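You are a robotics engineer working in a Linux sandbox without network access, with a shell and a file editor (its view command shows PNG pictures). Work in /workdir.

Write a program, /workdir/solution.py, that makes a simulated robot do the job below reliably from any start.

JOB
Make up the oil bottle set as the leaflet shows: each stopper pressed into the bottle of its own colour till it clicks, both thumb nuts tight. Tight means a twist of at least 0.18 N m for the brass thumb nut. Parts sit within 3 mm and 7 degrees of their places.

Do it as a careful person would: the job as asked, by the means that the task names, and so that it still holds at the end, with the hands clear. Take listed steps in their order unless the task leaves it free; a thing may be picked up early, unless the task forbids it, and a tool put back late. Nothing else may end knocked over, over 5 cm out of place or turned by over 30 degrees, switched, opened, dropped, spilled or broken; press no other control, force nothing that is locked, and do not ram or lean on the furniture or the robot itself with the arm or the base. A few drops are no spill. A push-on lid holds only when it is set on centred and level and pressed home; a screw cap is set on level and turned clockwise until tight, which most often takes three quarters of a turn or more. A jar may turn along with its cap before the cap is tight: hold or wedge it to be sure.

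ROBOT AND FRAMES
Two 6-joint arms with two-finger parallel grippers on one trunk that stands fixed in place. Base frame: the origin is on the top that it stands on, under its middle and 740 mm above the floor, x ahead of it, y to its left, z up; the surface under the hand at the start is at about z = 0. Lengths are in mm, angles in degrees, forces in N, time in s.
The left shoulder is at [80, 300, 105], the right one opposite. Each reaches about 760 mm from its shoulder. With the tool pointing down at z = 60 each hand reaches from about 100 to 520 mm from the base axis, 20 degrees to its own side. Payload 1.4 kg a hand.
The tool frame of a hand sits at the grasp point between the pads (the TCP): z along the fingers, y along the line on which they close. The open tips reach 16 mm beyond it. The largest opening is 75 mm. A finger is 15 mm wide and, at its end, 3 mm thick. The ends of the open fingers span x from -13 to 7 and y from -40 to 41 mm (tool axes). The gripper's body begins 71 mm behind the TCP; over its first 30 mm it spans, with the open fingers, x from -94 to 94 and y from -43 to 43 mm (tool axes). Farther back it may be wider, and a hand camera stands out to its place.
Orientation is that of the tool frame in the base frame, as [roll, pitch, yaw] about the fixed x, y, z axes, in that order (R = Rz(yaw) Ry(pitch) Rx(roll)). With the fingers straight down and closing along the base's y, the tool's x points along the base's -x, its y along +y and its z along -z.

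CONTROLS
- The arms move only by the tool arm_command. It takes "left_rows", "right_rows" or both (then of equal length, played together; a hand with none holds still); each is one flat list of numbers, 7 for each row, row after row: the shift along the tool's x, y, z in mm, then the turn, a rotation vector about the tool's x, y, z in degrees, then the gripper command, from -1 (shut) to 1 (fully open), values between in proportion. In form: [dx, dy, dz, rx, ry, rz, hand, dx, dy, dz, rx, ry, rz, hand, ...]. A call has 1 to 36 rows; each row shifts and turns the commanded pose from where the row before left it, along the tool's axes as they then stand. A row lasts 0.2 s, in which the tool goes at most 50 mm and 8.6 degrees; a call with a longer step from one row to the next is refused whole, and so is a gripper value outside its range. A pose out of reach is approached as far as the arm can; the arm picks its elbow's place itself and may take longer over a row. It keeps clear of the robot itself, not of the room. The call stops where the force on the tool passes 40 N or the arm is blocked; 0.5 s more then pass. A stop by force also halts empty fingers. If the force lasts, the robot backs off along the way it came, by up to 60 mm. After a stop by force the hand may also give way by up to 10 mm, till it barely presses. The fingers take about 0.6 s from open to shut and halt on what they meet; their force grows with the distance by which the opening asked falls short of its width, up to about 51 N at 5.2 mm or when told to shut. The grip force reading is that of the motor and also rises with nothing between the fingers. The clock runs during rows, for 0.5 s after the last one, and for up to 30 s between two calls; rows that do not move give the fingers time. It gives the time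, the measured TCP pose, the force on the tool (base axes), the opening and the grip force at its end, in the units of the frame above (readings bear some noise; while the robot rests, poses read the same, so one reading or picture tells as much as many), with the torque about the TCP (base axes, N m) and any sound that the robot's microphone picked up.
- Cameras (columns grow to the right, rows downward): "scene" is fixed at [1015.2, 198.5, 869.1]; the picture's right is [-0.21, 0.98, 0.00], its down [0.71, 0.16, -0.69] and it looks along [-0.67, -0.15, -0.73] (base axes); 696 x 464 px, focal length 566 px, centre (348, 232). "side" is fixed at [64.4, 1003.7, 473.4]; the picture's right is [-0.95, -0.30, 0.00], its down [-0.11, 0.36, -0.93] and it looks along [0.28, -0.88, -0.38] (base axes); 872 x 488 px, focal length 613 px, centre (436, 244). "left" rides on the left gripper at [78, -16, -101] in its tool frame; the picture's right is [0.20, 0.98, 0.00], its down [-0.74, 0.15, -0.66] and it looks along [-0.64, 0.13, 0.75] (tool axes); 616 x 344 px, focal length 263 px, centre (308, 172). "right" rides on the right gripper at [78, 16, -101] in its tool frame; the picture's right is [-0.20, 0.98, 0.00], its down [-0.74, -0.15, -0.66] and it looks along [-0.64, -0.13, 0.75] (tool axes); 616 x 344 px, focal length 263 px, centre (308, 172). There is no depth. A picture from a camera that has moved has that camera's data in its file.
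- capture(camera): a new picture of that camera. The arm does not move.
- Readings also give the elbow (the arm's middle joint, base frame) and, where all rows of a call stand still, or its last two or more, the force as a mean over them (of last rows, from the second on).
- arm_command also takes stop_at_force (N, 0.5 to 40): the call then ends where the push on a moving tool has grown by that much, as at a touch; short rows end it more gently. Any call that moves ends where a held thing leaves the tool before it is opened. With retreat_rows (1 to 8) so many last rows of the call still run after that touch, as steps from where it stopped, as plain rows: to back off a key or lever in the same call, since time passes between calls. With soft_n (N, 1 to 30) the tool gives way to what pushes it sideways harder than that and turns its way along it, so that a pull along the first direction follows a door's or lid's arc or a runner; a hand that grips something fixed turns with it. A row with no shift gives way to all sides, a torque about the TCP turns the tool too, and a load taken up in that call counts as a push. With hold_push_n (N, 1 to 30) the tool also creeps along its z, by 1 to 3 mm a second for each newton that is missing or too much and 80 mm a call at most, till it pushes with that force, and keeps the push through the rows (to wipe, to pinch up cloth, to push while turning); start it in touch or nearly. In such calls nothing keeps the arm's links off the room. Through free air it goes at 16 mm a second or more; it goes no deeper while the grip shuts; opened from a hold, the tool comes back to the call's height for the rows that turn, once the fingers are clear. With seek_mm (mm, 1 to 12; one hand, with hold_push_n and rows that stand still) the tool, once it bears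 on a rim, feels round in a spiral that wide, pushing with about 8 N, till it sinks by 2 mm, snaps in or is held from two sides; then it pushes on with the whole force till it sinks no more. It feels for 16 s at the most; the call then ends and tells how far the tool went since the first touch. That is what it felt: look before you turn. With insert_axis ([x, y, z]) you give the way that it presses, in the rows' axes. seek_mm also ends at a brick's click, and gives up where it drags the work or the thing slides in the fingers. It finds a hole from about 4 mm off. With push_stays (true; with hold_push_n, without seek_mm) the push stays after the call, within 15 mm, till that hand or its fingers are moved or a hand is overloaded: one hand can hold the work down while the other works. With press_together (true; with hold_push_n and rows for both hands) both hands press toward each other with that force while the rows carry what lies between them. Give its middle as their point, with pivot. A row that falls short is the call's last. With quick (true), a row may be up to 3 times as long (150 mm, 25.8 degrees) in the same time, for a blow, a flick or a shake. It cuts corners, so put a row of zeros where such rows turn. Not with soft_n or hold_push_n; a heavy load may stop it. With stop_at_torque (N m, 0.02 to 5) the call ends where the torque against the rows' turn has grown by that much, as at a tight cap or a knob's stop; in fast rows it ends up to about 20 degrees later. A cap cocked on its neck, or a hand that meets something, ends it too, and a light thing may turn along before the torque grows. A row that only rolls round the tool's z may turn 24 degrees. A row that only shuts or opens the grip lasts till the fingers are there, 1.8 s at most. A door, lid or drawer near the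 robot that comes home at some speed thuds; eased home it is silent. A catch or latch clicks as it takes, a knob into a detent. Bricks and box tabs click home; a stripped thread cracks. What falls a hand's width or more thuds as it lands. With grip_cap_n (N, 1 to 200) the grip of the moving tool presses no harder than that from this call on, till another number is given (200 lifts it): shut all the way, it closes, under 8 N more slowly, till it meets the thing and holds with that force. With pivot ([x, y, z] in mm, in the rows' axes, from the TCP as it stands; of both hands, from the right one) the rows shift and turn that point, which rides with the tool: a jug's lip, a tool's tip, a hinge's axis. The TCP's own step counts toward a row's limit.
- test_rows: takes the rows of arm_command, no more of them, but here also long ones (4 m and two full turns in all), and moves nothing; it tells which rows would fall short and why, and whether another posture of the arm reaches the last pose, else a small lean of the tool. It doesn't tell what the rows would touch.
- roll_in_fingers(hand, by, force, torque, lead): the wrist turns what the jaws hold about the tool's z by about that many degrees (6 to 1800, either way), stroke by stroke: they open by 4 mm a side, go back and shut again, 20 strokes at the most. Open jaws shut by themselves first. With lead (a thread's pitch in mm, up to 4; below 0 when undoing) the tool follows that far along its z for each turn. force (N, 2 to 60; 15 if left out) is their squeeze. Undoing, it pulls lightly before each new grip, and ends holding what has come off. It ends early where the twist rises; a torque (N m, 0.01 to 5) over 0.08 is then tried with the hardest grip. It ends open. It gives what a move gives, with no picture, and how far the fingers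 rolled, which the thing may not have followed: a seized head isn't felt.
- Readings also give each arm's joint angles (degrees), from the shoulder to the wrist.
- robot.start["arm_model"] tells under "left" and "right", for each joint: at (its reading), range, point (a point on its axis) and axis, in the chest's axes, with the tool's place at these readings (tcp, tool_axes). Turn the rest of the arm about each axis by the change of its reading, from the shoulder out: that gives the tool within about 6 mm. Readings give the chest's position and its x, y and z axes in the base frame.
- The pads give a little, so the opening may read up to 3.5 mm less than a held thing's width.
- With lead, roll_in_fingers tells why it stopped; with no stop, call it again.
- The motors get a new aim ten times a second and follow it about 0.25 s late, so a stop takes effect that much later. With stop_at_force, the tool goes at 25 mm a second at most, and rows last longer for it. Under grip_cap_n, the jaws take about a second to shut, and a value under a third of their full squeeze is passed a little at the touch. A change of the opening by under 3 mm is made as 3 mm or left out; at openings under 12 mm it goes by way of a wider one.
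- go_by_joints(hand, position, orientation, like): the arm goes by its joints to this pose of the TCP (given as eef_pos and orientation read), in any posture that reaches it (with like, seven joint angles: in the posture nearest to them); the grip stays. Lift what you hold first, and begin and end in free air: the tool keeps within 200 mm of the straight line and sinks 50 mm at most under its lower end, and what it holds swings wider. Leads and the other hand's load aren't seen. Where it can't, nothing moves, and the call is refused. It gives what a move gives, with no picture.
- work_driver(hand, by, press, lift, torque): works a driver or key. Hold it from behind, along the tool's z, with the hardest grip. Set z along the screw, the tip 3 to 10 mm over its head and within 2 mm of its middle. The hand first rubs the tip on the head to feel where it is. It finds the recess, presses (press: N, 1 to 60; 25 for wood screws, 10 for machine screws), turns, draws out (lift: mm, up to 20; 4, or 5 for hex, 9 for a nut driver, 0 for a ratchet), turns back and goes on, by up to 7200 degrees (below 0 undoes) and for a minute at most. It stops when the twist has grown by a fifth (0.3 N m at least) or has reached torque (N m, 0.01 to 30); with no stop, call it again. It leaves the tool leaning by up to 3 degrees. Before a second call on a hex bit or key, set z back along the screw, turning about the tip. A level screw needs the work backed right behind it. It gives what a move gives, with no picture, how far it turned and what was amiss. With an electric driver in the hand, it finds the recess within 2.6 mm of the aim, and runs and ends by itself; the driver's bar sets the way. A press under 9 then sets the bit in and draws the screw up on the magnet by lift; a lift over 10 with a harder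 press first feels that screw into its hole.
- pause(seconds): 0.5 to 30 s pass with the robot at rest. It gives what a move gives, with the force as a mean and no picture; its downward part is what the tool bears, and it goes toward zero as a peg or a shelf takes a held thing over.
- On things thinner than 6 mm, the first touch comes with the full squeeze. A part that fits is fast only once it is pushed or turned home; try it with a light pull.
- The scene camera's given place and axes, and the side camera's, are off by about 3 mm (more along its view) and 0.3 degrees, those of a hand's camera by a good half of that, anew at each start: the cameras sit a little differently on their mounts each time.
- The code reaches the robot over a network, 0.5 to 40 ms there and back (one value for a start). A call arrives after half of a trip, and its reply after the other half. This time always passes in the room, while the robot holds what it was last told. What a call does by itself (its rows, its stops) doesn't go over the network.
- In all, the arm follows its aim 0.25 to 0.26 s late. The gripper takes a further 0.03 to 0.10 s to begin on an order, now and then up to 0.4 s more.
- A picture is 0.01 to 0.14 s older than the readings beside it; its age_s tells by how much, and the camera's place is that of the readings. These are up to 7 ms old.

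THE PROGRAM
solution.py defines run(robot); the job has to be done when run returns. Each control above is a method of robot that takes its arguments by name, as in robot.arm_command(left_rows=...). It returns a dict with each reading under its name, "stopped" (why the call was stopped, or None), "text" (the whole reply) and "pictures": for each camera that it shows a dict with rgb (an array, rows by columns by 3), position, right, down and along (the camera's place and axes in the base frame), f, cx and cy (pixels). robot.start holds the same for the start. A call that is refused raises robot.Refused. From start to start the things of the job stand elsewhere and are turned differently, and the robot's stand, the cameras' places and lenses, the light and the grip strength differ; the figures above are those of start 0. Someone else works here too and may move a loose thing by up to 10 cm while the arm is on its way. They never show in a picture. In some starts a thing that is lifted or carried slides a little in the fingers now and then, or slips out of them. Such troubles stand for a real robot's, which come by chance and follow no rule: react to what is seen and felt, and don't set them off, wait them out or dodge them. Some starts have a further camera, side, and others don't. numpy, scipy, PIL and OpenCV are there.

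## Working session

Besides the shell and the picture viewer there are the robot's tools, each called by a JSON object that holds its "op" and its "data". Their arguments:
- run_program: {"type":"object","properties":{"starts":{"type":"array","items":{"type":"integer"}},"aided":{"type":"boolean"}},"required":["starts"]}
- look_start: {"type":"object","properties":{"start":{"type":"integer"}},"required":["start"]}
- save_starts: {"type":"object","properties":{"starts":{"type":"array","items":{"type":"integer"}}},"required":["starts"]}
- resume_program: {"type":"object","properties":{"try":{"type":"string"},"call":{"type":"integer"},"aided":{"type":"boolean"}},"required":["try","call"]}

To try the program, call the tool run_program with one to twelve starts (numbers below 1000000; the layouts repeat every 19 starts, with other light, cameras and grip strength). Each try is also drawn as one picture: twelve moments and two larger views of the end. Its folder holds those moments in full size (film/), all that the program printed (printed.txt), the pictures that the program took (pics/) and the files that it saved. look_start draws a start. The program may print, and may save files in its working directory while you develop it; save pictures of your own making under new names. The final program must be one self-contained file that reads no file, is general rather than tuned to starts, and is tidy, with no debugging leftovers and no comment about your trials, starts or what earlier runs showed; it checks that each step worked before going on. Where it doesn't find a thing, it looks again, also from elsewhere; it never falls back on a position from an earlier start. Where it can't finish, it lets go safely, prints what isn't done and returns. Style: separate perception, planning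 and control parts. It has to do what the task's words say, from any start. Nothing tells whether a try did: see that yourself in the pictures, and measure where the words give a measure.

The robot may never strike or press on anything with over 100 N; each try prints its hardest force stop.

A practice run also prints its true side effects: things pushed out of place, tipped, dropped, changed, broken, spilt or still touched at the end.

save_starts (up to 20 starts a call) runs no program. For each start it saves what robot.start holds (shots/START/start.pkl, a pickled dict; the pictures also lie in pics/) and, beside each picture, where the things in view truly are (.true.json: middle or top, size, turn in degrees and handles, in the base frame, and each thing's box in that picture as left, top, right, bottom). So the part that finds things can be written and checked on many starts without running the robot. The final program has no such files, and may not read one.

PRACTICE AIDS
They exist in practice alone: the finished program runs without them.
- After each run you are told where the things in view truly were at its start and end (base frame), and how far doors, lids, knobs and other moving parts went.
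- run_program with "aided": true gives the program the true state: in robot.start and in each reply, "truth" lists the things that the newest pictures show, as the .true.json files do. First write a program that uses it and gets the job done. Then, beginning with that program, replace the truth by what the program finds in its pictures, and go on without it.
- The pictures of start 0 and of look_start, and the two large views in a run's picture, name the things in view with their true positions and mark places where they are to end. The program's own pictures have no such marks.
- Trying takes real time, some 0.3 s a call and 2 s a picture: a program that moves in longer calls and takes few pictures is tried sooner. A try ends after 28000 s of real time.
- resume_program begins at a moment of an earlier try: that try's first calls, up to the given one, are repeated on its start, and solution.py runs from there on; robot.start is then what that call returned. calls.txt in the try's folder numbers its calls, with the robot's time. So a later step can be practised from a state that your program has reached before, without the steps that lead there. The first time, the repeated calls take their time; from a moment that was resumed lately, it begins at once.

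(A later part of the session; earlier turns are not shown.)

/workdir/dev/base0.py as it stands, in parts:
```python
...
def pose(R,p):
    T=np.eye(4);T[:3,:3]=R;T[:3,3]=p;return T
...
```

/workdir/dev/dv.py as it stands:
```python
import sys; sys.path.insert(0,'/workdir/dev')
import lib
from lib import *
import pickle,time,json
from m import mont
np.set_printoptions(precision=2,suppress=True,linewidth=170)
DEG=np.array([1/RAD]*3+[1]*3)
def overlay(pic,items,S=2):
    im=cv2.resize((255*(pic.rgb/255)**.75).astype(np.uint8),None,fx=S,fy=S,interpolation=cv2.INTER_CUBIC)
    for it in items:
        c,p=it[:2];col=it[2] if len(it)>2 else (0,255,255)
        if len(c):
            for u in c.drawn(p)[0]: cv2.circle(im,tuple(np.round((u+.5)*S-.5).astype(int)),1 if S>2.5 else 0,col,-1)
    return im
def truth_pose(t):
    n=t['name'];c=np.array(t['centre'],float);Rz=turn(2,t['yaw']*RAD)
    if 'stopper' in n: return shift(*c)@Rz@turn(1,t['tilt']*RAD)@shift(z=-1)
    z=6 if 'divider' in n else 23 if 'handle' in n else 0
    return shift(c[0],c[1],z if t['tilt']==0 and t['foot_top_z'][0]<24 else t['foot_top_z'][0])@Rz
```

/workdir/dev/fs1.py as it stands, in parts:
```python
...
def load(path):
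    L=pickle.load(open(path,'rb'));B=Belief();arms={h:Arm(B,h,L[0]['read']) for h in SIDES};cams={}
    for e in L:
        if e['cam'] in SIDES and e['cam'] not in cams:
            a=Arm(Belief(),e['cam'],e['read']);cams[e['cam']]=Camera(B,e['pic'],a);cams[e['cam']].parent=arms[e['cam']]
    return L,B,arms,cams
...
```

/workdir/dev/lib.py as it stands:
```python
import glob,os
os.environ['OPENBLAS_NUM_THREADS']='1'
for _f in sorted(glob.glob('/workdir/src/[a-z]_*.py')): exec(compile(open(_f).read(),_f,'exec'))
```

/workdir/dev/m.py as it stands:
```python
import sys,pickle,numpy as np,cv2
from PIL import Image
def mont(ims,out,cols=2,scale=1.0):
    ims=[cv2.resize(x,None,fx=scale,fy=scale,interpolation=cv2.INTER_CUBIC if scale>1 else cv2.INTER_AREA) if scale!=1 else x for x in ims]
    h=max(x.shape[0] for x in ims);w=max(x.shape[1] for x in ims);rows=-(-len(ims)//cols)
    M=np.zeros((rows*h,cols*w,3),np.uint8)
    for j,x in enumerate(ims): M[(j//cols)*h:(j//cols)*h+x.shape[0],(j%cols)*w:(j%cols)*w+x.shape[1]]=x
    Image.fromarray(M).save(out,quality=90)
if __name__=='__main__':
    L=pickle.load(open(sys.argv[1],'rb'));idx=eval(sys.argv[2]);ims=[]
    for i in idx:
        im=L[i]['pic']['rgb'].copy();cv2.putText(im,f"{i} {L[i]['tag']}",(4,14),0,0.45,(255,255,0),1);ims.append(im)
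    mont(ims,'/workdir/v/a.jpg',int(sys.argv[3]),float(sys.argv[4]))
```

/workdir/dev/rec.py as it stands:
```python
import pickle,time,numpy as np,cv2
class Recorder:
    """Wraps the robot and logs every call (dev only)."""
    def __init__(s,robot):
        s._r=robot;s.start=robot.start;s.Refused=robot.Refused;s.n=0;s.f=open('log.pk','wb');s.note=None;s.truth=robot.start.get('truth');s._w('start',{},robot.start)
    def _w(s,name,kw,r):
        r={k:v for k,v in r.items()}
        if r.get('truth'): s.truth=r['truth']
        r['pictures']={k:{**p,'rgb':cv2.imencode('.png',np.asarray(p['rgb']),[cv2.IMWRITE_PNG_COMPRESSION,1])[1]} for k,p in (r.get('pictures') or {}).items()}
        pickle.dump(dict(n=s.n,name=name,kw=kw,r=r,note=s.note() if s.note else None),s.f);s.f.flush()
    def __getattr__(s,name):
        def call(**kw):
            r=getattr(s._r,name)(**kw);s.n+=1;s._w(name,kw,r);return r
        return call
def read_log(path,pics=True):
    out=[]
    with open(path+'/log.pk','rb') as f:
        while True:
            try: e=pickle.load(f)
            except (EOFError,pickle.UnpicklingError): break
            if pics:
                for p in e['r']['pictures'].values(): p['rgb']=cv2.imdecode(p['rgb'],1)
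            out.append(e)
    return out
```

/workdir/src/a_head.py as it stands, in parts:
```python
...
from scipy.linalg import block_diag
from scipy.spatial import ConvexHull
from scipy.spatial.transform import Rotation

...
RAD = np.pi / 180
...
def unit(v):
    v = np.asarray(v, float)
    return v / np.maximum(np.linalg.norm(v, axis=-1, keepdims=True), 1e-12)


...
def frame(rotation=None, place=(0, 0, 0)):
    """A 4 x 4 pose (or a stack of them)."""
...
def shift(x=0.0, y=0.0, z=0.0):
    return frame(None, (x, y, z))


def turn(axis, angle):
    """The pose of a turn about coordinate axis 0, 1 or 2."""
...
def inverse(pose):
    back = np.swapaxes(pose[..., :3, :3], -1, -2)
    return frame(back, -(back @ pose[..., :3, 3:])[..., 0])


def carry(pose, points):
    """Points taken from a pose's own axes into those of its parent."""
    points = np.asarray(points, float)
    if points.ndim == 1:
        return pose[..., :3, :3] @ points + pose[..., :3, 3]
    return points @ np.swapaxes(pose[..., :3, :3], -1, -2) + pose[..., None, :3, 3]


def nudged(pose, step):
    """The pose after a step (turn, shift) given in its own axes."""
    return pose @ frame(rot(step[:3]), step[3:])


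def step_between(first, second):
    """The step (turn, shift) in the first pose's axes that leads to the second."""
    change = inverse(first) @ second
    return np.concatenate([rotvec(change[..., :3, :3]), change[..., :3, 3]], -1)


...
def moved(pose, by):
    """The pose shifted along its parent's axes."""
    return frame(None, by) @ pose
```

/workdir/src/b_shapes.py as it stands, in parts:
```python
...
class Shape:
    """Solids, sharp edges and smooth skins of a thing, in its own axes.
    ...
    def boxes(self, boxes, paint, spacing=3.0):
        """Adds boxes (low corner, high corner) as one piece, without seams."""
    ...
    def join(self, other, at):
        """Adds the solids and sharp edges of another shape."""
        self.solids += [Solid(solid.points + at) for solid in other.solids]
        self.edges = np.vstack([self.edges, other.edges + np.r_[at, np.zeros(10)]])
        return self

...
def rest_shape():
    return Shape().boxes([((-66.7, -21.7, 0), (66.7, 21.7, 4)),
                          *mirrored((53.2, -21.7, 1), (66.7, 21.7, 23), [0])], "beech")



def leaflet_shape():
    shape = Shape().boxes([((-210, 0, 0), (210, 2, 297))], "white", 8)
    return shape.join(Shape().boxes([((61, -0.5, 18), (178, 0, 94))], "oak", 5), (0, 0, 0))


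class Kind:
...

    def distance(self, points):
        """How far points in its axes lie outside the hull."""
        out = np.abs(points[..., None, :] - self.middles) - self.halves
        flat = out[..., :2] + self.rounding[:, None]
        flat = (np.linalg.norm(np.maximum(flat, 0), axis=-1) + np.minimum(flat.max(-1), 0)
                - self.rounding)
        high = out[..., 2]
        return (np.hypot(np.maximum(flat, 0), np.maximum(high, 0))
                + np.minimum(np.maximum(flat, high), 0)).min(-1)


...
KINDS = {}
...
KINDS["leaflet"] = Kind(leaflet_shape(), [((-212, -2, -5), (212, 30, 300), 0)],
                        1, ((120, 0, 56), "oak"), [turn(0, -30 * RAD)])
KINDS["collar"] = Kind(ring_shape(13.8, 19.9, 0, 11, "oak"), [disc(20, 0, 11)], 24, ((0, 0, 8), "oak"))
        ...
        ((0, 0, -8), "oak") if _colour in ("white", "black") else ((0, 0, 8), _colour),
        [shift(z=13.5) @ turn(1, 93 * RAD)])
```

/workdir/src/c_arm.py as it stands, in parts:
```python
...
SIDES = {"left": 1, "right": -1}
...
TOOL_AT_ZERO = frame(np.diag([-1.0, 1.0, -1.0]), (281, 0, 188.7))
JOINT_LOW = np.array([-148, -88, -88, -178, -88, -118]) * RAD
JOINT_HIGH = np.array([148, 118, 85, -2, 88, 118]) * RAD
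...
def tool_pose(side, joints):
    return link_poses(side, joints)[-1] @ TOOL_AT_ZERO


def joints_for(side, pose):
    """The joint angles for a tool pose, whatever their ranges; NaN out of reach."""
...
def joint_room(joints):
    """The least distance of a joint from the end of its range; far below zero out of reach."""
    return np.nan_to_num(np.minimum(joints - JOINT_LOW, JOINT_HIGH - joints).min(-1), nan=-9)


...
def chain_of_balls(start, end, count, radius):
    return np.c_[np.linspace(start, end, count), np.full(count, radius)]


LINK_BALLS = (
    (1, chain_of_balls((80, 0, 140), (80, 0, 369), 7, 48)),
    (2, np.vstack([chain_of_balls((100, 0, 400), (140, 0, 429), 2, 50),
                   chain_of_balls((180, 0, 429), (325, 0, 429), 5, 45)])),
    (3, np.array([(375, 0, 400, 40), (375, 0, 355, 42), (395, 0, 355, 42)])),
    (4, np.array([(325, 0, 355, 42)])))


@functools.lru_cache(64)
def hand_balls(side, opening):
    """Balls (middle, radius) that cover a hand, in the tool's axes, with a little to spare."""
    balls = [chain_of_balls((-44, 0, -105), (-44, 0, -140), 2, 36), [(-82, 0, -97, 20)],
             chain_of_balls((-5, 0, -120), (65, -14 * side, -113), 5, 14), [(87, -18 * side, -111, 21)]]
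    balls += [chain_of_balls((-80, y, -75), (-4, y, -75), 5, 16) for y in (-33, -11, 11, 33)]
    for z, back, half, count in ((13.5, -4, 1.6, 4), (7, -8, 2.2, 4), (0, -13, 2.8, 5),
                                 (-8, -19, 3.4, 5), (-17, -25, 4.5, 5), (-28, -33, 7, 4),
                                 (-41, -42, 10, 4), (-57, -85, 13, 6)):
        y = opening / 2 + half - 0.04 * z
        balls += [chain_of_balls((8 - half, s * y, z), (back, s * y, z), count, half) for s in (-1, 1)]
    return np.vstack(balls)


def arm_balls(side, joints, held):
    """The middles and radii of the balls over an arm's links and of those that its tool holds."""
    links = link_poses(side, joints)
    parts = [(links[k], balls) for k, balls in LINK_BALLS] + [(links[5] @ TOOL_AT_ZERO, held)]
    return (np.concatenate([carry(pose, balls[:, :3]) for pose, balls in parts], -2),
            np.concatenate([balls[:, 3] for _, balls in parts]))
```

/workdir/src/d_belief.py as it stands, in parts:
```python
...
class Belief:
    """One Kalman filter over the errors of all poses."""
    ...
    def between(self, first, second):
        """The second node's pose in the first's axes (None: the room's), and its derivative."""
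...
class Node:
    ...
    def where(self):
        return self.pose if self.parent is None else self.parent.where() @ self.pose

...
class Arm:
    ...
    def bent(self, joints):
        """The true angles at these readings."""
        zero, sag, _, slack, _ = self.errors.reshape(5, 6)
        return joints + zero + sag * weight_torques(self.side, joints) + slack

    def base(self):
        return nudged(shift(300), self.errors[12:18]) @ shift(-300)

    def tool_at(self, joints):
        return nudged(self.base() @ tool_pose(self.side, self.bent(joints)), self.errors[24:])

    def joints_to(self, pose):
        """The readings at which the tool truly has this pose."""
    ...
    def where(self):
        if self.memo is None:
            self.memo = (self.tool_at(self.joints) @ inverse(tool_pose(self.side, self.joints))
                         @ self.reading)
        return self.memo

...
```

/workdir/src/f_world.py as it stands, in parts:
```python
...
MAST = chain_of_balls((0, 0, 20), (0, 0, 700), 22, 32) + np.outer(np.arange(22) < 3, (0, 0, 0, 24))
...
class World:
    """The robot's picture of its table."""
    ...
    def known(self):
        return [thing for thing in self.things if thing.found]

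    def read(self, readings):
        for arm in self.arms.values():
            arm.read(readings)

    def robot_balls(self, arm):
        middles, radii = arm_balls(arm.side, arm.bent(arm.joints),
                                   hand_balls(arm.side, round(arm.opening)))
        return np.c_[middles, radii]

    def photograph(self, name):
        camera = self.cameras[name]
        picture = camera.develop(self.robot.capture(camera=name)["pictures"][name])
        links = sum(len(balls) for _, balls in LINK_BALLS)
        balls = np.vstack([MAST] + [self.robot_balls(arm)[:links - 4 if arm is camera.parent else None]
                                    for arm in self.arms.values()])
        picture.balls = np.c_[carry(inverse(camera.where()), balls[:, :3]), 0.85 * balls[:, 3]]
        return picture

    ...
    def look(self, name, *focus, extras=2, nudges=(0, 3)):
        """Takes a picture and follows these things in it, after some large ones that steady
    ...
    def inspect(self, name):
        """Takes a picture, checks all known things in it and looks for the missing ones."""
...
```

View /workdir/v/b.jpg

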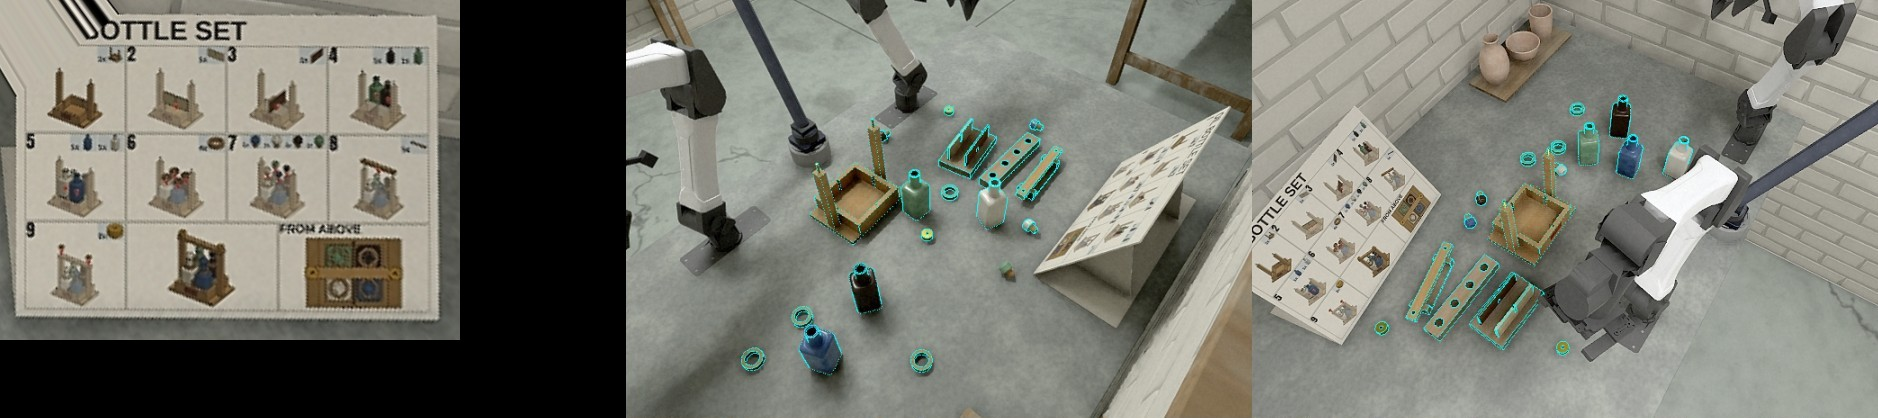

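```bash
cd /workdir && python3 - <<'E'
import re
p='src/b_shapes.py';s=open(p).read()
s=s.replace('''"beech")



def leaflet_shape():
    shape = Shape().boxes([((-210, 0, 0), (210, 2, 297))], "white", 8)
    return shape.join(Shape().boxes([((61, -0.5, 18), (178, 0, 94))], "oak", 5), (0, 0, 0))
''','''"beech")


def leaflet_shape():
    shape = Shape().boxes([((-211, 0, 0), (211, 2, 299))], "white", 8)
    return shape.join(Shape().boxes([((78, -0.5, 12), (175, 0, 83))], "oak", 5), (0, 0, 0))
''')
s=s.replace('1, ((120, 0, 56), "oak"), [turn(0, -30 * RAD)])','1, ((126, 0, 48), "oak"), [turn(0, -29.5 * RAD)])')
s=s.replace('[shift(z=13.5) @ turn(1, 93 * RAD)])','[shift(z=13.3) @ turn(1, 93 * RAD), shift(z=12.4) @ turn(1, 69 * RAD)])')
s=s.replace('''    def distance(self, points):
        """How far points in its axes lie outside the hull."""''','''    @functools.cached_property
    def balls(self):
        """Balls (middle, radius) that roughly fill the hull."""
        balls = []
        for middle, half in zip(self.middles, self.halves):
            radius = max(half.min(), half.max() / 9)
            spans = [np.linspace(-h, h, int(h / radius + 1.7)) for h in np.maximum(half - radius, 0)]
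            balls += [(*(middle + at), radius * 1.1) for at in itertools.product(*spans)]
        return np.array(balls)

    def distance(self, points):
        """How far points in its axes lie outside the hull."""''')
open(p,'w').write(s)
E
cat > src/g_plan.py <<'E'
# ======================================================================
# Planning: room to move in, and ways through it
# ======================================================================
FAR = 45.0
JOINT_WEIGHTS = np.array([1.0, 1.0, 0.9, 0.6, 0.5, 0.35])


class Space:
    """The room that an arm has, with its fingers so far open and a load (kind, pose in the tool).

    Obstacles are pairs of kind and pose."""

    def __init__(self, world, arm, obstacles, opening, load=None, company=True):
        self.arm, self.load = arm, load
        self.held = hand_balls(arm.side, round(opening))
        self.tips = LINK_COUNT + np.flatnonzero(self.held[:, 2] > -10)
        if load:
            balls = load[0].balls
            self.held = np.vstack([self.held, np.c_[carry(load[1], balls[:, :3]), balls[:, 3]]])
        self.obstacles = [(kind, inverse(pose), carry(pose, kind.bounds)) for kind, pose in obstacles]
        self.balls = [MAST] + [world.robot_balls(other) for other in world.arms.values()
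                               if other is not arm and company]
        self.balls = [part[part[:, 3] > 12] for part in self.balls]
        self.low, self.high = world.fence()

    def clearance(self, joints):
        """How far the arm stays from everything at these readings, up to FAR."""
        shape, joints = joints.shape[:-1], joints.reshape(-1, 6)
        result = np.full(len(joints), -99.0)
        usable = np.flatnonzero(joint_room(joints) > 0)
        for part in np.array_split(usable, len(usable) // 500 + 1) if len(usable) else ():
            result[part] = self._gaps(joints[part]).min(1)
        return np.minimum(result, FAR).reshape(shape)

    def _gaps(self, joints):
        middles, radii = arm_balls(self.arm.side, self.arm.bent(joints), self.held)
        middles = carry(self.arm.base(), middles)
        gaps = middles[..., 2] - radii
        gaps[:, self.tips] += 10
        walls = np.minimum(middles[..., :2] - self.low, self.high - middles[..., :2]).min(-1)
        gaps = np.minimum(gaps, walls - radii + 15)
        low, high = middles - (radii + FAR)[:, None], middles + (radii + FAR)[:, None]
        lowest, highest = low.min(1), high.max(1)

        def near(points):
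            least, most = points.min(0), points.max(0)
            rows = np.flatnonzero(((lowest < most) & (highest > least)).all(1))
            row, ball = np.nonzero(((low[rows] < most) & (high[rows] > least)).all(2))
            return rows[row], ball

        for kind, back, bounds in self.obstacles:
            at = near(bounds)
            gaps[at] = np.minimum(gaps[at], kind.distance(carry(back, middles[at])) - radii[at[1]])
        for balls in self.balls:
            at = near(np.vstack([balls[:, :3] - balls[:, 3:], balls[:, :3] + balls[:, 3:]]))
            apart = (cdist(middles[at], balls[:, :3]) - balls[:, 3]).min(1)
            gaps[at] = np.minimum(gaps[at], apart - radii[at[1]] - 10)
        foot = np.tile([[(60, 300 * self.arm.side, z) for z in (25, 70, 105)]], (len(joints), 1, 1))
        own = np.concatenate([foot, middles[:, :5]], 1)
        bulk = LINK_COUNT + np.flatnonzero(self.held[:, 3] > 4)
        apart = np.linalg.norm(middles[:, bulk, None] - own[:, None], axis=-1).min(-1)
        gaps[:, bulk] = np.minimum(gaps[:, bulk], apart - radii[bulk] - 36)
        return gaps

    def lean(self, joints):
        """By how much the load leans from upright."""
        return np.arccos(np.clip(self.arm.tool_at(joints)[..., 2, :3] @ self.load[1][:3, 2], -1, 1))


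def joint_distance(first, second):
    return np.linalg.norm((first - second) * JOINT_WEIGHTS, axis=-1)


def find_way(space, start, goal, most_lean=None):
    """Waypoints in joint space that lead to the goal with room to spare; None if none is found."""
    random = np.random.default_rng(0)
    ends = np.array([start, goal])
    at_ends = space.clearance(np.clip(ends, JOINT_LOW + 1e-3, JOINT_HIGH - 1e-3))

    def free(joints, margin):
        away = joint_distance(joints[:, None], ends) / RAD
        need = np.minimum(margin, (np.minimum(at_ends, margin) * 0.8 - 1 + 0.6 * away).min(1))
        fine = space.clearance(np.clip(joints, JOINT_LOW + 1e-3, JOINT_HIGH - 1e-3)) >= need
        return fine & (space.lean(joints) < most_lean) if most_lean else fine

    for margin, count, width in ((22, 0, 0), (22, 300, 12), (16, 900, 25), (9, 1500, 30), (4, 1500, 15)):
        part = np.clip(random.uniform(-0.3, 1.3, (count, 1)), 0, 1)
        nodes = start + (goal - start) * part + random.normal(size=(count, 6)) * (
            random.uniform(0, width * RAD, (count, 1)))
        nodes += random.uniform(0, 2 * width * RAD, (count, 1)) * (0, -1, 0.2, 0.5, 0, 0)
        nodes = np.clip(nodes, JOINT_LOW + RAD, JOINT_HIGH - RAD)
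        nodes = np.vstack([ends, nodes[free(nodes, margin + 4)][:220]])
        costs = joint_distance(nodes[:, None], nodes) + 0.08
        checked = set()
        for _ in range(120):
            total, before = dijkstra(costs, indices=0, return_predecessors=True)
            if not np.isfinite(total[1]):
                break
            route = [1]
            while route[0] != 0:
                route.insert(0, before[route[0]])
            for edge in zip(route[:-1], route[1:]):
                steps = int(costs[edge] / (1.5 * RAD))
                if edge not in checked and not free(np.linspace(*nodes[list(edge)], steps), margin).all():
                    costs[edge] = costs[edge[::-1]] = np.inf
                    break
                checked.add(edge)
            else:
                return nodes[route[1:]]
    return None
E
python3 - <<'E'
p='/workdir/src/a_head.py';s=open(p).read()
s=s.replace('from scipy.spatial import ConvexHull\n','from scipy.sparse.csgraph import dijkstra\nfrom scipy.spatial import ConvexHull\nfrom scipy.spatial.distance import cdist\n');open(p,'w').write(s)
p='/workdir/src/c_arm.py';s=open(p).read()
s=s.replace('''(4, np.array([(325, 0, 355, 42)])))
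''','''(4, np.array([(325, 0, 355, 42)])))
LINK_COUNT = sum(len(balls) for _, balls in LINK_BALLS)
''');open(p,'w').write(s)
p='/workdir/src/f_world.py';s=open(p).read()
s=s.replace('''        links = sum(len(balls) for _, balls in LINK_BALLS)
        balls = np.vstack([MAST] + [self.robot_balls(arm)[:links - 4 if arm is camera.parent else None]''','''        balls = np.vstack([MAST] + [self.robot_balls(arm)[:LINK_COUNT - 4 if arm is camera.parent else None]''')
s=s.replace('''    def robot_balls(self, arm):''','''    def fence(self):
        """The corners of the ground that the arms stay over."""
        places = np.array([(580, -400), (0, 600)] + [thing.middle()[:2] for thing in self.known()
                                                     if thing.name != "leaflet"])
        return (-220, places[:, 1].min() - 130), places.max(0) + (70, 150)

    def robot_balls(self, arm):''')
open(p,'w').write(s)
E
cat > dev/pd1.py <<'E'
from dv import *
DOWN=frame(np.diag([-1.,1,-1]))
K=KINDS['caddy']
for name,zc in (('pale',9),('pale',25),('pale',38)):
  res=[]
  for x in range(-56,57,4):
    for t in range(-40,41,5):
      for d in (2,6,10):
        G=shift(x,0,zc+56-6)@DOWN@turn(1,t*RAD)@shift(z=-d)
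        b=hand_balls(1,14);c=np.inf
        c=min((K.distance(carry(moved(G,(0,0,dz)),b[:,:3]))-b[:,3]).min() for dz in np.arange(0,50-zc+1,8))
        res.append((round(c,1),x,t,d))
  print(zc,sorted(res)[::-1][:10])
E
python3 dev/pd1.py | sed 's/np.float64//g'
```

```text
9 [((-3.4), -52, 15, 10), ((-4.5), -56, 20, 6), ((-4.7), -56, 20, 10), ((-5.2), 56, 40, 10), ((-5.7), -56, 15, 10), ((-5.9), -48, 15, 10), ((-6.3), -40, 10, 10), ((-6.6), -48, 15, 6), ((-6.6), -52, 15, 6), ((-6.9), -44, 10, 10)]
25 [((-1.8), -44, 10, 2), ((-1.8), -56, 15, 6), ((-2.0), -44, 10, 6), ((-2.0), -56, 15, 10), ((-2.3), -44, 10, 10), ((-2.3), -56, 15, 2), ((-2.4), -56, 20, 2), ((-2.7), -52, 15, 2), ((-2.8), -36, 5, 10), ((-2.8), -52, 15, 10)]
38 [((2.1), -56, 15, 10), ((0.8), -48, 10, 10), ((0.8), -56, 15, 6), ((-0.7), -52, 15, 2), ((-0.7), -52, 10, 10), ((-0.9), -52, 15, 6), ((-1.3), -44, 10, 2), ((-1.4), -56, 10, 10), ((-1.6), -24, 0, 10), ((-1.6), -44, 10, 6)]
```

```bash
cd /workdir && cat > src/h_control.py <<'E'
# ======================================================================
# Control: driving the arms
# ======================================================================
STICKING = np.array([0.18, 0.3, 0.25, 0.3, 0.25, 0.22]) * RAD
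FADING = (2.2, -2.0, 1.7, -1.45, 1.2, -1.0, 0.8, -0.55, 0.3, 0)


class Hand:
    """Drives one arm through joint angles, given as its readings should show them.

    The joints stick and trail their command, so fine moves shake them a little and lead them
    by the lag that was last seen."""

    def __init__(self, robot, world, arm):
        self.robot, self.world, self.arm = robot, world, arm
        self.aim, self.width, self.lag = arm.reading.copy(), 75.0, np.zeros(6)

    def joints(self):
        return joints_for(self.arm.side, self.arm.reading)

    def command(self):
        return joints_for(self.arm.side, self.aim)

    def send(self, joints, width=None, **options):
        """Plays commanded joint angles, one set a row."""
        self.width = float(np.clip(self.width if width is None else width, 0, 75))
        rows = []
        for aim in tool_pose(self.arm.side, np.array(joints)):
            size = np.linalg.norm(step_between(self.aim, aim).reshape(2, 3), axis=1)
            for left in range(int(max(size / (8.4 * RAD, 49))) + 1, 0, -1):
                step = step_between(self.aim, aim) / left
                angles, way = (step[:3] / RAD).round(2), step[3:].round(1)
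                rows.append([*way, *angles, self.width / 37.5 - 1])
                self.aim = nudged(self.aim, np.r_[angles * RAD, way])
        for first in range(0, len(rows), 36):
            flat = np.ravel(rows[first:first + 36]).tolist()
            reply = self.robot.arm_command(**{self.arm.name + "_rows": flat}, **options)
            self.world.read(reply)
            if reply["stopped"]:
                self.aim = self.arm.reading.copy()
                break
        return reply

    def travel(self, path, width=None, pace=1.0):
        """Goes briskly through waypoints, easing into each."""
        rows, start = [], self.command()
        for end in np.asarray(path) + self.lag:
            poses = tool_pose(self.arm.side, np.linspace(start, end, 12))
            steps = np.linalg.norm(step_between(poses[:-1], poses[1:]).reshape(-1, 2, 3), axis=2)
            count = int(17 / pace * (steps / (8 * RAD, 44)).max()) + 2
            part = np.linspace(0, 1, count + 1)[1:, None]
            rows += list(start + (end - start) * part ** 2 * (3 - 2 * part))
            start = end
        return self.send(rows + rows[-1:], width)

    def settle(self, target, width=None, strength=1.0):
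        """Goes the short way to joint angles in free air and shakes the joints into place."""
        way = np.where(target + self.lag > self.command(), 1, -1)
        count = int(joint_distance(target, self.joints()) / (1.5 * RAD))
        rows = list(np.linspace(self.command(), target + self.lag, count + 1)[1:])
        rows += [target + self.lag + way * STICKING * size for size in FADING if abs(size) <= 2.2 * strength]
        reply = self.send(rows, width)
        if not reply["stopped"]:
            self.lag += 0.6 * np.clip(target - self.joints(), -0.6 * RAD, 0.6 * RAD)
        return reply

    def glide(self, targets, width=None, shake=1.3, **options):
        """Goes through joint angles, one set a row, keeping the joints from sticking."""
        signs = (-1) ** (np.arange(len(targets))[:, None] + np.array([0, 0, 1, 0, 0, 1]))
        rows = list(targets + self.lag + signs * STICKING * shake)
        tail = [targets[-1] + self.lag + signs[-1] * STICKING * shake * size for size in (-0.7, 0.4, 0)]
        return self.send(rows + (tail if shake else rows[-1:]), width, **options)

    def grip(self, width, **options):
        return self.send([self.command()] * 4, width, **options)
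E
cat >> src/g_plan.py <<'E'


def parking(side):
    """High joint angles from which the hand's camera overlooks its side of the table."""
    return np.array([10 * side, -28, 10, -4, -40 * side, 90 * side]) * RAD
E
cat > dev/pr1.py <<'E'
from dv import *
from rec import Recorder
def boot(robot):
    w=World(robot);H={h:Hand(robot,w,w.arms[h]) for h in SIDES}
    for h in H.values():
        q=h.joints();q[1]-=25*RAD;h.travel([q,parking(h.arm.side)])
    for c in ['scene','side','left','right']:
        if c in w.cameras: w.inspect(c)
    return w,H
def run(robot):
    robot=Recorder(robot);w,H=boot(robot);L,R=H['left'],H['right'];ims=[]
    print([t.name for t in w.things if not t.found])
    for qs in ([-35,-25,10,-4,-30,60],[-20,-10,0,-10,0,0]):
      for h in (L,R):
        q=np.array(qs)*RAD;q[[0,4,5]]*=h.arm.side;h.travel([q]);w.look(h.arm.name,extras=5)
    # left hand high in the middle; right camera looks at it
    qL=np.array([-35,-5,-15,-10,0,-35])*RAD
    R.travel([parking(-1)]);L.travel([qL]);w.look('left',extras=5);T=w.arms['left'].where()
    rng=np.random.default_rng(0);Q=rng.uniform(JOINT_LOW*.9,JOINT_HIGH*.9,(400000,6));Q[:,0]=rng.uniform(0,70,len(Q))*RAD;Q[:,1]=rng.uniform(-40,30,len(Q))*RAD;Q[:,2]=rng.uniform(-50,30,len(Q))*RAD;Q[:,3]=rng.uniform(-120,-5,len(Q))*RAD
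    C=inverse(T)@w.arms['right'].tool_at(Q)@w.cameras['right'].pose;sp=Space(w,R.arm,[(t.kind,t.where()) for t in w.known()],75)
    for k,(way,j6) in enumerate((((0,-1,0),-35),((.7,-.7,0),-35))):
        v=C[:,:3,3]-(10,0,-90);d=np.linalg.norm(v,axis=1);cost=np.arccos(dot(unit(v),unit(way)))*2+np.abs(d-240)/150+np.arccos(dot(-unit(v),C[:,:3,2]))
        I=np.argsort(cost)[:400];I=I[sp.clearance(Q[I])>25][0];t0=time.time();path=find_way(sp,R.joints(),Q[I]);print(cost[I],v[I],len(path),time.time()-t0)
        R.travel(path);p=w.photograph('right');pickle.dump((p.rgb,p.focal,p.centre,w.belief.between(p.camera,w.arms['left'])[0]),open(f'h{k}.pkl','wb'))
E
cat > solution.py <<'E'
import sys; sys.path.insert(0,'/workdir/dev')
from pr1 import run
E
```

```text
(no output)
```

{"op": "run_program", "data": {"starts": [4]}}

```text
start 4: the program crashed; ended at 50 s after 19 calls; force stops 0; side effects: none; picture: runs/011_start4/film.png
truly, at the start (base frame, mm): oak caddy middle [320.0, 42.0, 105.0], turned 2.0 degrees; pale divider middle [231.0, 315.0, 34.0], turned -90.0 degrees; dark divider middle [279.0, 315.0, 34.0], turned -90.0 degrees; oak handle middle [437.0, 343.0, 29.0], turned -93.0 degrees; green oil bottle middle [131.0, 131.0, 64.0], turned 2.0 degrees; cork drip collar middle [558.0, -93.0, 6.0], turned -20.0 degrees; black oil bottle middle [235.0, -381.0, 64.0], turned -9.0 degrees; cork drip collar middle [43.0, -162.0, 6.0], turned -132.0 degrees; white oil bottle middle [498.0, -293.0, 64.0], turned -111.0 degrees; cork drip collar middle [361.0, -294.0, 6.0], turned 175.0 degrees; blue oil bottle middle [487.0, 18.0, 64.0], turned -61.0 degrees; cork drip collar middle [261.0, -111.0, 6.0], turned -177.0 degrees; brass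 thumb nut middle [206.0, 198.0, 8.0], turned -56.0 degrees; brass thumb nut middle [263.0, 519.0, 8.0], turned 14.0 degrees; green stopper middle [456.0, 202.0, 14.0], turned 171.0 degrees; black stopper middle [518.0, 393.0, 14.0], turned 3.0 degrees
truly, at the end (base frame, mm): oak caddy middle [320.0, 42.0, 105.0], turned 2.0 degrees; pale divider middle [231.0, 315.0, 34.0], turned -90.0 degrees; dark divider middle [279.0, 315.0, 34.0], turned -90.0 degrees; oak handle middle [437.0, 343.0, 29.0], turned -93.0 degrees; green oil bottle middle [131.0, 131.0, 64.0], turned 2.0 degrees; cork drip collar middle [558.0, -93.0, 6.0], turned -20.0 degrees; black oil bottle middle [235.0, -381.0, 64.0], turned -9.0 degrees; cork drip collar middle [43.0, -162.0, 6.0], turned -132.0 degrees; white oil bottle middle [498.0, -293.0, 64.0], turned -111.0 degrees; cork drip collar middle [361.0, -294.0, 6.0], turned 175.0 degrees; blue oil bottle middle [487.0, 18.0, 64.0], turned -61.0 degrees; cork drip collar middle [261.0, -111.0, 6.0], turned -177.0 degrees; brass thumb nut middle [206.0, 198.0, 8.0], turned -56.0 degrees; brass thumb nut middle [263.0, 519.0, 8.0], turned 14.0 degrees; green stopper middle [456.0, 202.0, 14.0], turned 171.0 degrees; black stopper middle [518.0, 393.0, 14.0], turned 3.0 degrees
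[]
1.2193153948771798 [-106.6  -245.65   21.91] 2 0.09671640396118164
Traceback (most recent call last):
  File "/workdir/dev/pr1.py", line 23, in run
    I=np.argsort(cost)[:400];I=I[sp.clearance(Q[I])>25][0];t0=time.time();path=find_way(sp,R.joints(),Q[I]);print(cost[I],v[I],len(path),time.time()-t0)
                               ~~~~~~~~~~~~~~~~~~~~~~~~^^^
IndexError: index 0 is out of bounds for axis 0 with size 0
```

```bash
cd /workdir && cat > dev/h1.py <<'E'
from dv import *
rgb,f,c,T=pickle.load(open(sys.argv[1],'rb'));S=3
im=cv2.resize((255*(rgb/255)**.6).astype(np.uint8),None,fx=S,fy=S,interpolation=cv2.INTER_CUBIC)
P=lambda p:tuple(np.round(((lambda q:q[:2]/q[2]*f+c)(carry(T,np.array(p,float)))+.5)*S).astype(int))
for x in range(-100,121,20): cv2.line(im,P((x,0,20)),P((x,0,-180)),(255,255,0) if x==0 else (255,0,0),1);cv2.putText(im,str(x),P((x,0,30)),0,.4,(255,0,0))
for z in range(-180,21,20): cv2.line(im,P((-100,0,z)),P((120,0,z)),(255,255,0) if z==0 else (255,0,0),1);cv2.putText(im,str(z),P((125,0,z)),0,.4,(255,0,0))
u=np.array([P((x,0,z)) for x in (-130,150) for z in (-200,50)]);a=np.maximum(u.min(0),0);b=u.max(0)
cv2.imwrite('v/a.jpg',im[a[1]:b[1],a[0]:b[0],::-1])
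E
python3 dev/h1.py runs/011_start4/h0.pkl
```

```text
(no output)
```

View /workdir/v/a.jpg

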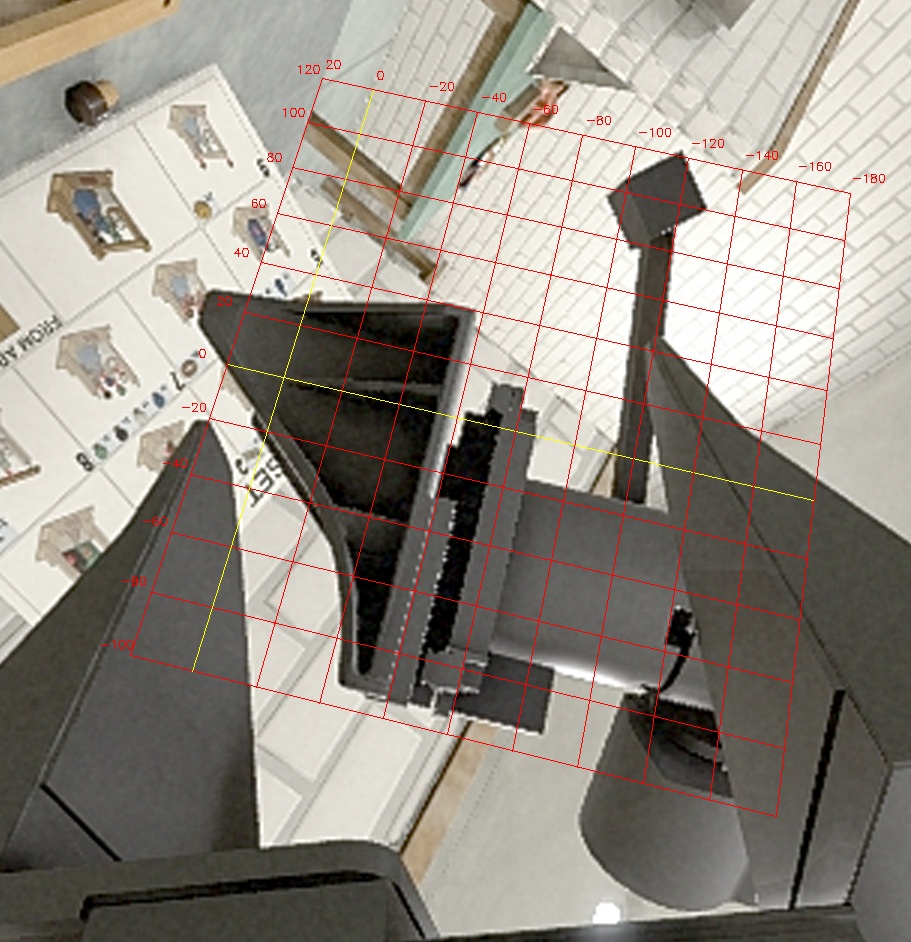

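```bash
cd /workdir && python3 - <<'E'
p='src/c_arm.py';s=open(p).read()
s=s.replace('''    balls = [chain_of_balls((-44, 0, -105), (-44, 0, -140), 2, 36), [(-82, 0, -97, 20)],
             chain_of_balls((-5, 0, -120), (65, -14 * side, -113), 5, 14), [(87, -18 * side, -111, 21)]]
    balls += [chain_of_balls((-80, y, -75), (-4, y, -75), 5, 16) for y in (-33, -11, 11, 33)]
''','''    balls = [chain_of_balls((-44, 0, -105), (-44, 0, -140), 3, 33), [(-82, 0, -95, 19)],
             chain_of_balls((-8, -4 * side, -132), (68, -15 * side, -116), 10, 7),
             [(86, -18 * side, -109, 19)]]
    balls += [chain_of_balls((-81, y, -76), (-3, y, -76), 5, 15) for y in (-32, -11, 11, 32)]
''')
s=s.replace('''    return np.nan_to_num(np.minimum(joints - JOINT_LOW, JOINT_HIGH - joints).min(-1), nan=-9)
''','''    room = np.minimum(joints - JOINT_LOW, JOINT_HIGH - joints).min(-1)
    lift, fore, pitch = np.moveaxis(np.cumsum(joints[..., 1:4], -1), -1, 0)
    out = 20 + 264 * np.sin(lift) + 245 * np.cos(fore) + 60 * np.sin(fore) - 74 * np.sin(pitch)
    return np.nan_to_num(np.minimum(room, (out - 45) / 300), nan=-9)
''')
s=s.replace('JOINT_LOW = np.array([-148, -88, -88,','JOINT_LOW = np.array([-148, -88, -66,')
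s=s.replace('''    """The least distance of a joint from the end of its range; far below zero out of reach."""''','''    """The least distance of a joint from the end of its range, or of the wrist from the first
    joint's axis; far below zero out of reach."""''')
open(p,'w').write(s)
E
cat > src/g_quest.py <<'E'
# ======================================================================
# Planning: grasps
# ======================================================================
POINTING_DOWN = frame(np.diag([-1.0, 1.0, -1.0]))


class Grasps:
    """The ways to hold a kind of thing.

    Each is a point of the thing that lies between the pads, a spin about its z, and a tilt
    about the line on which the fingers close (above zero lifts the camera's side)."""

    def __init__(self, kind, width, spare, lift, depth, points, spins, tilts, cost):
        self.kind, self.width, self.opening, self.lift = kind, width, width + 2 * spare, lift
        tools, costs = [], []
        body = hand_balls(1, self.opening)
        for point, spin, tilt in itertools.product(points, spins, tilts):
            tool = (shift(*point) @ turn(2, spin * RAD) @ POINTING_DOWN @ turn(1, tilt * RAD)
                    @ shift(1, 0, -depth))
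            if (kind.distance(carry(tool, body[:, :3])) - body[:, 3]).min() > min(spare - 1, 4):
                tools.append(tool)
                costs.append(cost(point, spin, tilt))
        self.tools, self.costs = np.array(tools), np.array(costs)
        self.turns = turn(2, np.arange(kind.turns) * 2 * np.pi / kind.turns)


@functools.cache
def grasps_of(name):
    kind, sort = KINDS[name], name.split()[-1]
    tilts = range(-40, 31, 5)

    def upright(point, spin, tilt):
        return (tilt / 35) ** 2

    if sort == "divider":
        points = [(x, 0, 50) for x in (-48, -40, -32, -24, 0, 24, 32, 40, 48)]
        return Grasps(kind, 2 * kind.halves[0, 1], 8, 26, 6, points, [0], tilts,
                      lambda point, spin, tilt: (tilt / 30) ** 2 + (point[0] / 35) ** 2)
    if sort == "bottle":
        return Grasps(kind, 23.6, 8, 34, 2, [(0, 0, 114)], range(0, 90, 15), range(-60, 31, 10), upright)
    if sort == "collar":
        return Grasps(kind, 39.8, 6, 24, 9, [(0, 0, 8)], [0], tilts, upright)
    if sort == "nut":
        return Grasps(kind, 25, 7, 24, 9, [(0, 0, 11)], [0], tilts, upright)
    if sort == "handle":
        points = [(x, 0, 7) for x in (-30, 0, 30)]
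        return Grasps(kind, 22, 7, 24, 7, points, [0], range(-50, 41, 5),
                      lambda point, spin, tilt: (tilt / 50) ** 2 + (point[0] / 40) ** 2)
    if sort == "stopper":
        return Grasps(kind, 26.2, 7, 30, 7, [(0, 0, 8)], [0], range(-90, 91, 5),
                      lambda point, spin, tilt: ((tilt + 30) / 70) ** 2)
    points = [(x, y, 36) for x in (-30, 30) for y in (-62.5, 62.5)]
    return Grasps(kind, 11, 8, 30, 2, points, [0], tilts, upright)


def stand_costs(space, tools, lift):
    """How awkward it is to bring the tool straight down to these poses from so high above."""
    heights = np.linspace(0, lift, int(lift / 22) + 2).reshape((-1,) + (1,) * (tools.ndim - 1))
    joints = space.arm.joints_to(moved(tools, heights * UP))
    room, clearance = joint_room(joints).min(0), np.full(tools.shape[:-2], -1.0)
    reached = room > 1.2 * RAD
    clearance[reached] = space.clearance(joints[:, reached]).min(0)
    costs = 12 * np.exp(-clearance.clip(0) / 5) + 12 * np.exp(-room.clip(0) / (2.5 * RAD))
    return np.where(clearance > 1, costs, np.inf)
E
cat > dev/fz1.py <<'E'
from dv import *
class FW:
    def __init__(s):
        st=pickle.load(open('shots/0/start.pkl','rb'));s.belief=Belief();s.arms={h:Arm(s.belief,h,st) for h in SIDES}
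        for a in s.arms.values(): a.errors[:]=0
    def fence(s): return np.array([-220,-800]),np.array([700,800])
CELLS={'black':(29.5,30),'green':(-29.5,30),'blue':(29.5,-30),'white':(-29.5,-30)}
STEPS=[('pale divider',shift(z=22),28),('dark divider',shift(z=9)@turn(2,np.pi/2),62)]+[(c+' bottle',shift(*CELLS[c],6.5),66) for c in COLOURS]+[('collar',shift(*CELLS[c],103),40) for c in COLOURS]+[(c+' stopper',shift(*CELLS[c],137),24) for c in COLOURS]+[('handle',shift(z=184.2),30)]+[('nut',shift(x,0,196),18) for x in STUDS]
def place_costs(w,arm,C,k,extra=()):
    name,T,lift=STEPS[k];g=grasps_of(name);obs=[(KINDS['caddy'],C)]+[(KINDS[n],C@t) for n,t,_ in STEPS[:k]]+list(extra)
    tools=(C@T@g.turns)[None]@g.tools[:,None]
    return stand_costs(Space(w,arm,obs,g.opening-4,company=False),tools,lift).min(1)+g.costs
if __name__=='__main__':
  w=FW();a=w.arms['left']
  for r in (200,260,320,380,440,500):
    for yaw in (0,30,60,90,120,150):
      C=shift(60+r,300)@turn(2,yaw*RAD);c=[]
      for k in range(17):
        x=place_costs(w,a,C,k)
        if 'stopper' in STEPS[k][0]: x=x[np.abs(grasps_of(STEPS[k][0]).tools[:,2,2])<np.cos(54*RAD)]
        c.append(x.min())
      print(r,'%3d'%yaw,' '.join('%4.1f'%v for v in [c[0],c[1],max(c[2:6]),max(c[6:10]),max(c[10:14]),c[14],max(c[15:])]),end=' | ' if yaw%60==0 else '\n')
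E
time python3 dev/fz1.py
```

```text
200   0  inf  1.2  2.0  4.8 12.9  0.5 10.9 | 200  30  7.8  1.2  4.2  4.5  9.1  0.7 10.8
200  60  7.8  1.1  4.7  5.5  5.3  7.3  9.8 | 200  90  7.8  1.1  2.6  6.2  4.7  inf  8.2
200 120  7.8  1.1  3.3  5.5  5.3  7.3  9.8 | 200 150  7.8  1.2  4.2  4.5  9.1  0.7 10.8
260   0  inf  1.1  1.2  4.6  4.1  0.3  4.2 | 260  30  7.8  1.2  1.5  5.0  6.0  0.4  5.6
260  60  7.8  1.2  2.3  4.3  4.1  2.3  7.8 | 260  90  7.8  1.2  2.3  5.1  4.1  inf  7.7
260 120  7.8  1.2  3.3  4.3  4.1  2.3  7.8 | 260 150  7.8  1.2  1.4  5.0  6.0  0.4  5.6
320   0  inf  1.2  1.2  5.1  4.0  0.3  3.9 | 320  30  7.8  1.2  1.6  5.0  4.3  0.4  4.4
320  60  7.8  1.3  2.5  4.9  4.1  1.4  7.3 | 320  90  7.8  1.3  3.2  5.1  4.1  inf  8.0
320 120  7.8  1.3  3.3  4.9  4.1  1.4  7.3 | 320 150  7.8  1.2  1.4  5.5  4.3  0.4  4.4
380   0  inf  2.1  1.5  5.5  3.9  0.4  4.2 | 380  30  8.0  1.3  1.8  5.0  4.2  0.4  4.3
380  60  7.9  1.5  2.5  5.1  4.1  1.2  5.3 | 380  90  7.9  1.5  3.3  5.8  4.1  inf  7.9
380 120  7.9  1.5  3.3  7.7  4.1  1.2  5.3 | 380 150  8.0  1.3  1.8  5.6  4.2  0.4  4.3
440   0  inf  inf  1.7  5.5  3.8  0.4  4.7 | 440  30 15.7  1.4  2.1  5.1  4.3  0.5  5.2
440  60 15.0  2.1  4.1  6.1  4.1  1.5  5.7 | 440  90 10.2  2.1  3.3  7.7  4.1  inf  8.6
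440 120 15.0  2.1  4.1  7.7  4.1  1.5  5.7 | 440 150 15.7  1.4  2.1  6.0  4.3  0.5  5.2
500   0  inf  inf  4.2  6.4  3.8  0.7  inf | 500  30  inf  2.1  inf  inf  5.1  0.7  inf
500  60  inf  2.1  5.4 10.9  4.1  inf  inf | 500  90  inf  2.1  4.1 10.7  4.1  inf  inf
500 120  inf  2.1  5.4 10.9  4.1  inf  inf | 500 150  inf  2.1  inf  inf  5.1  0.7  inf
real	0m48.026s
user	0m45.434s
sys	0m2.571s
```

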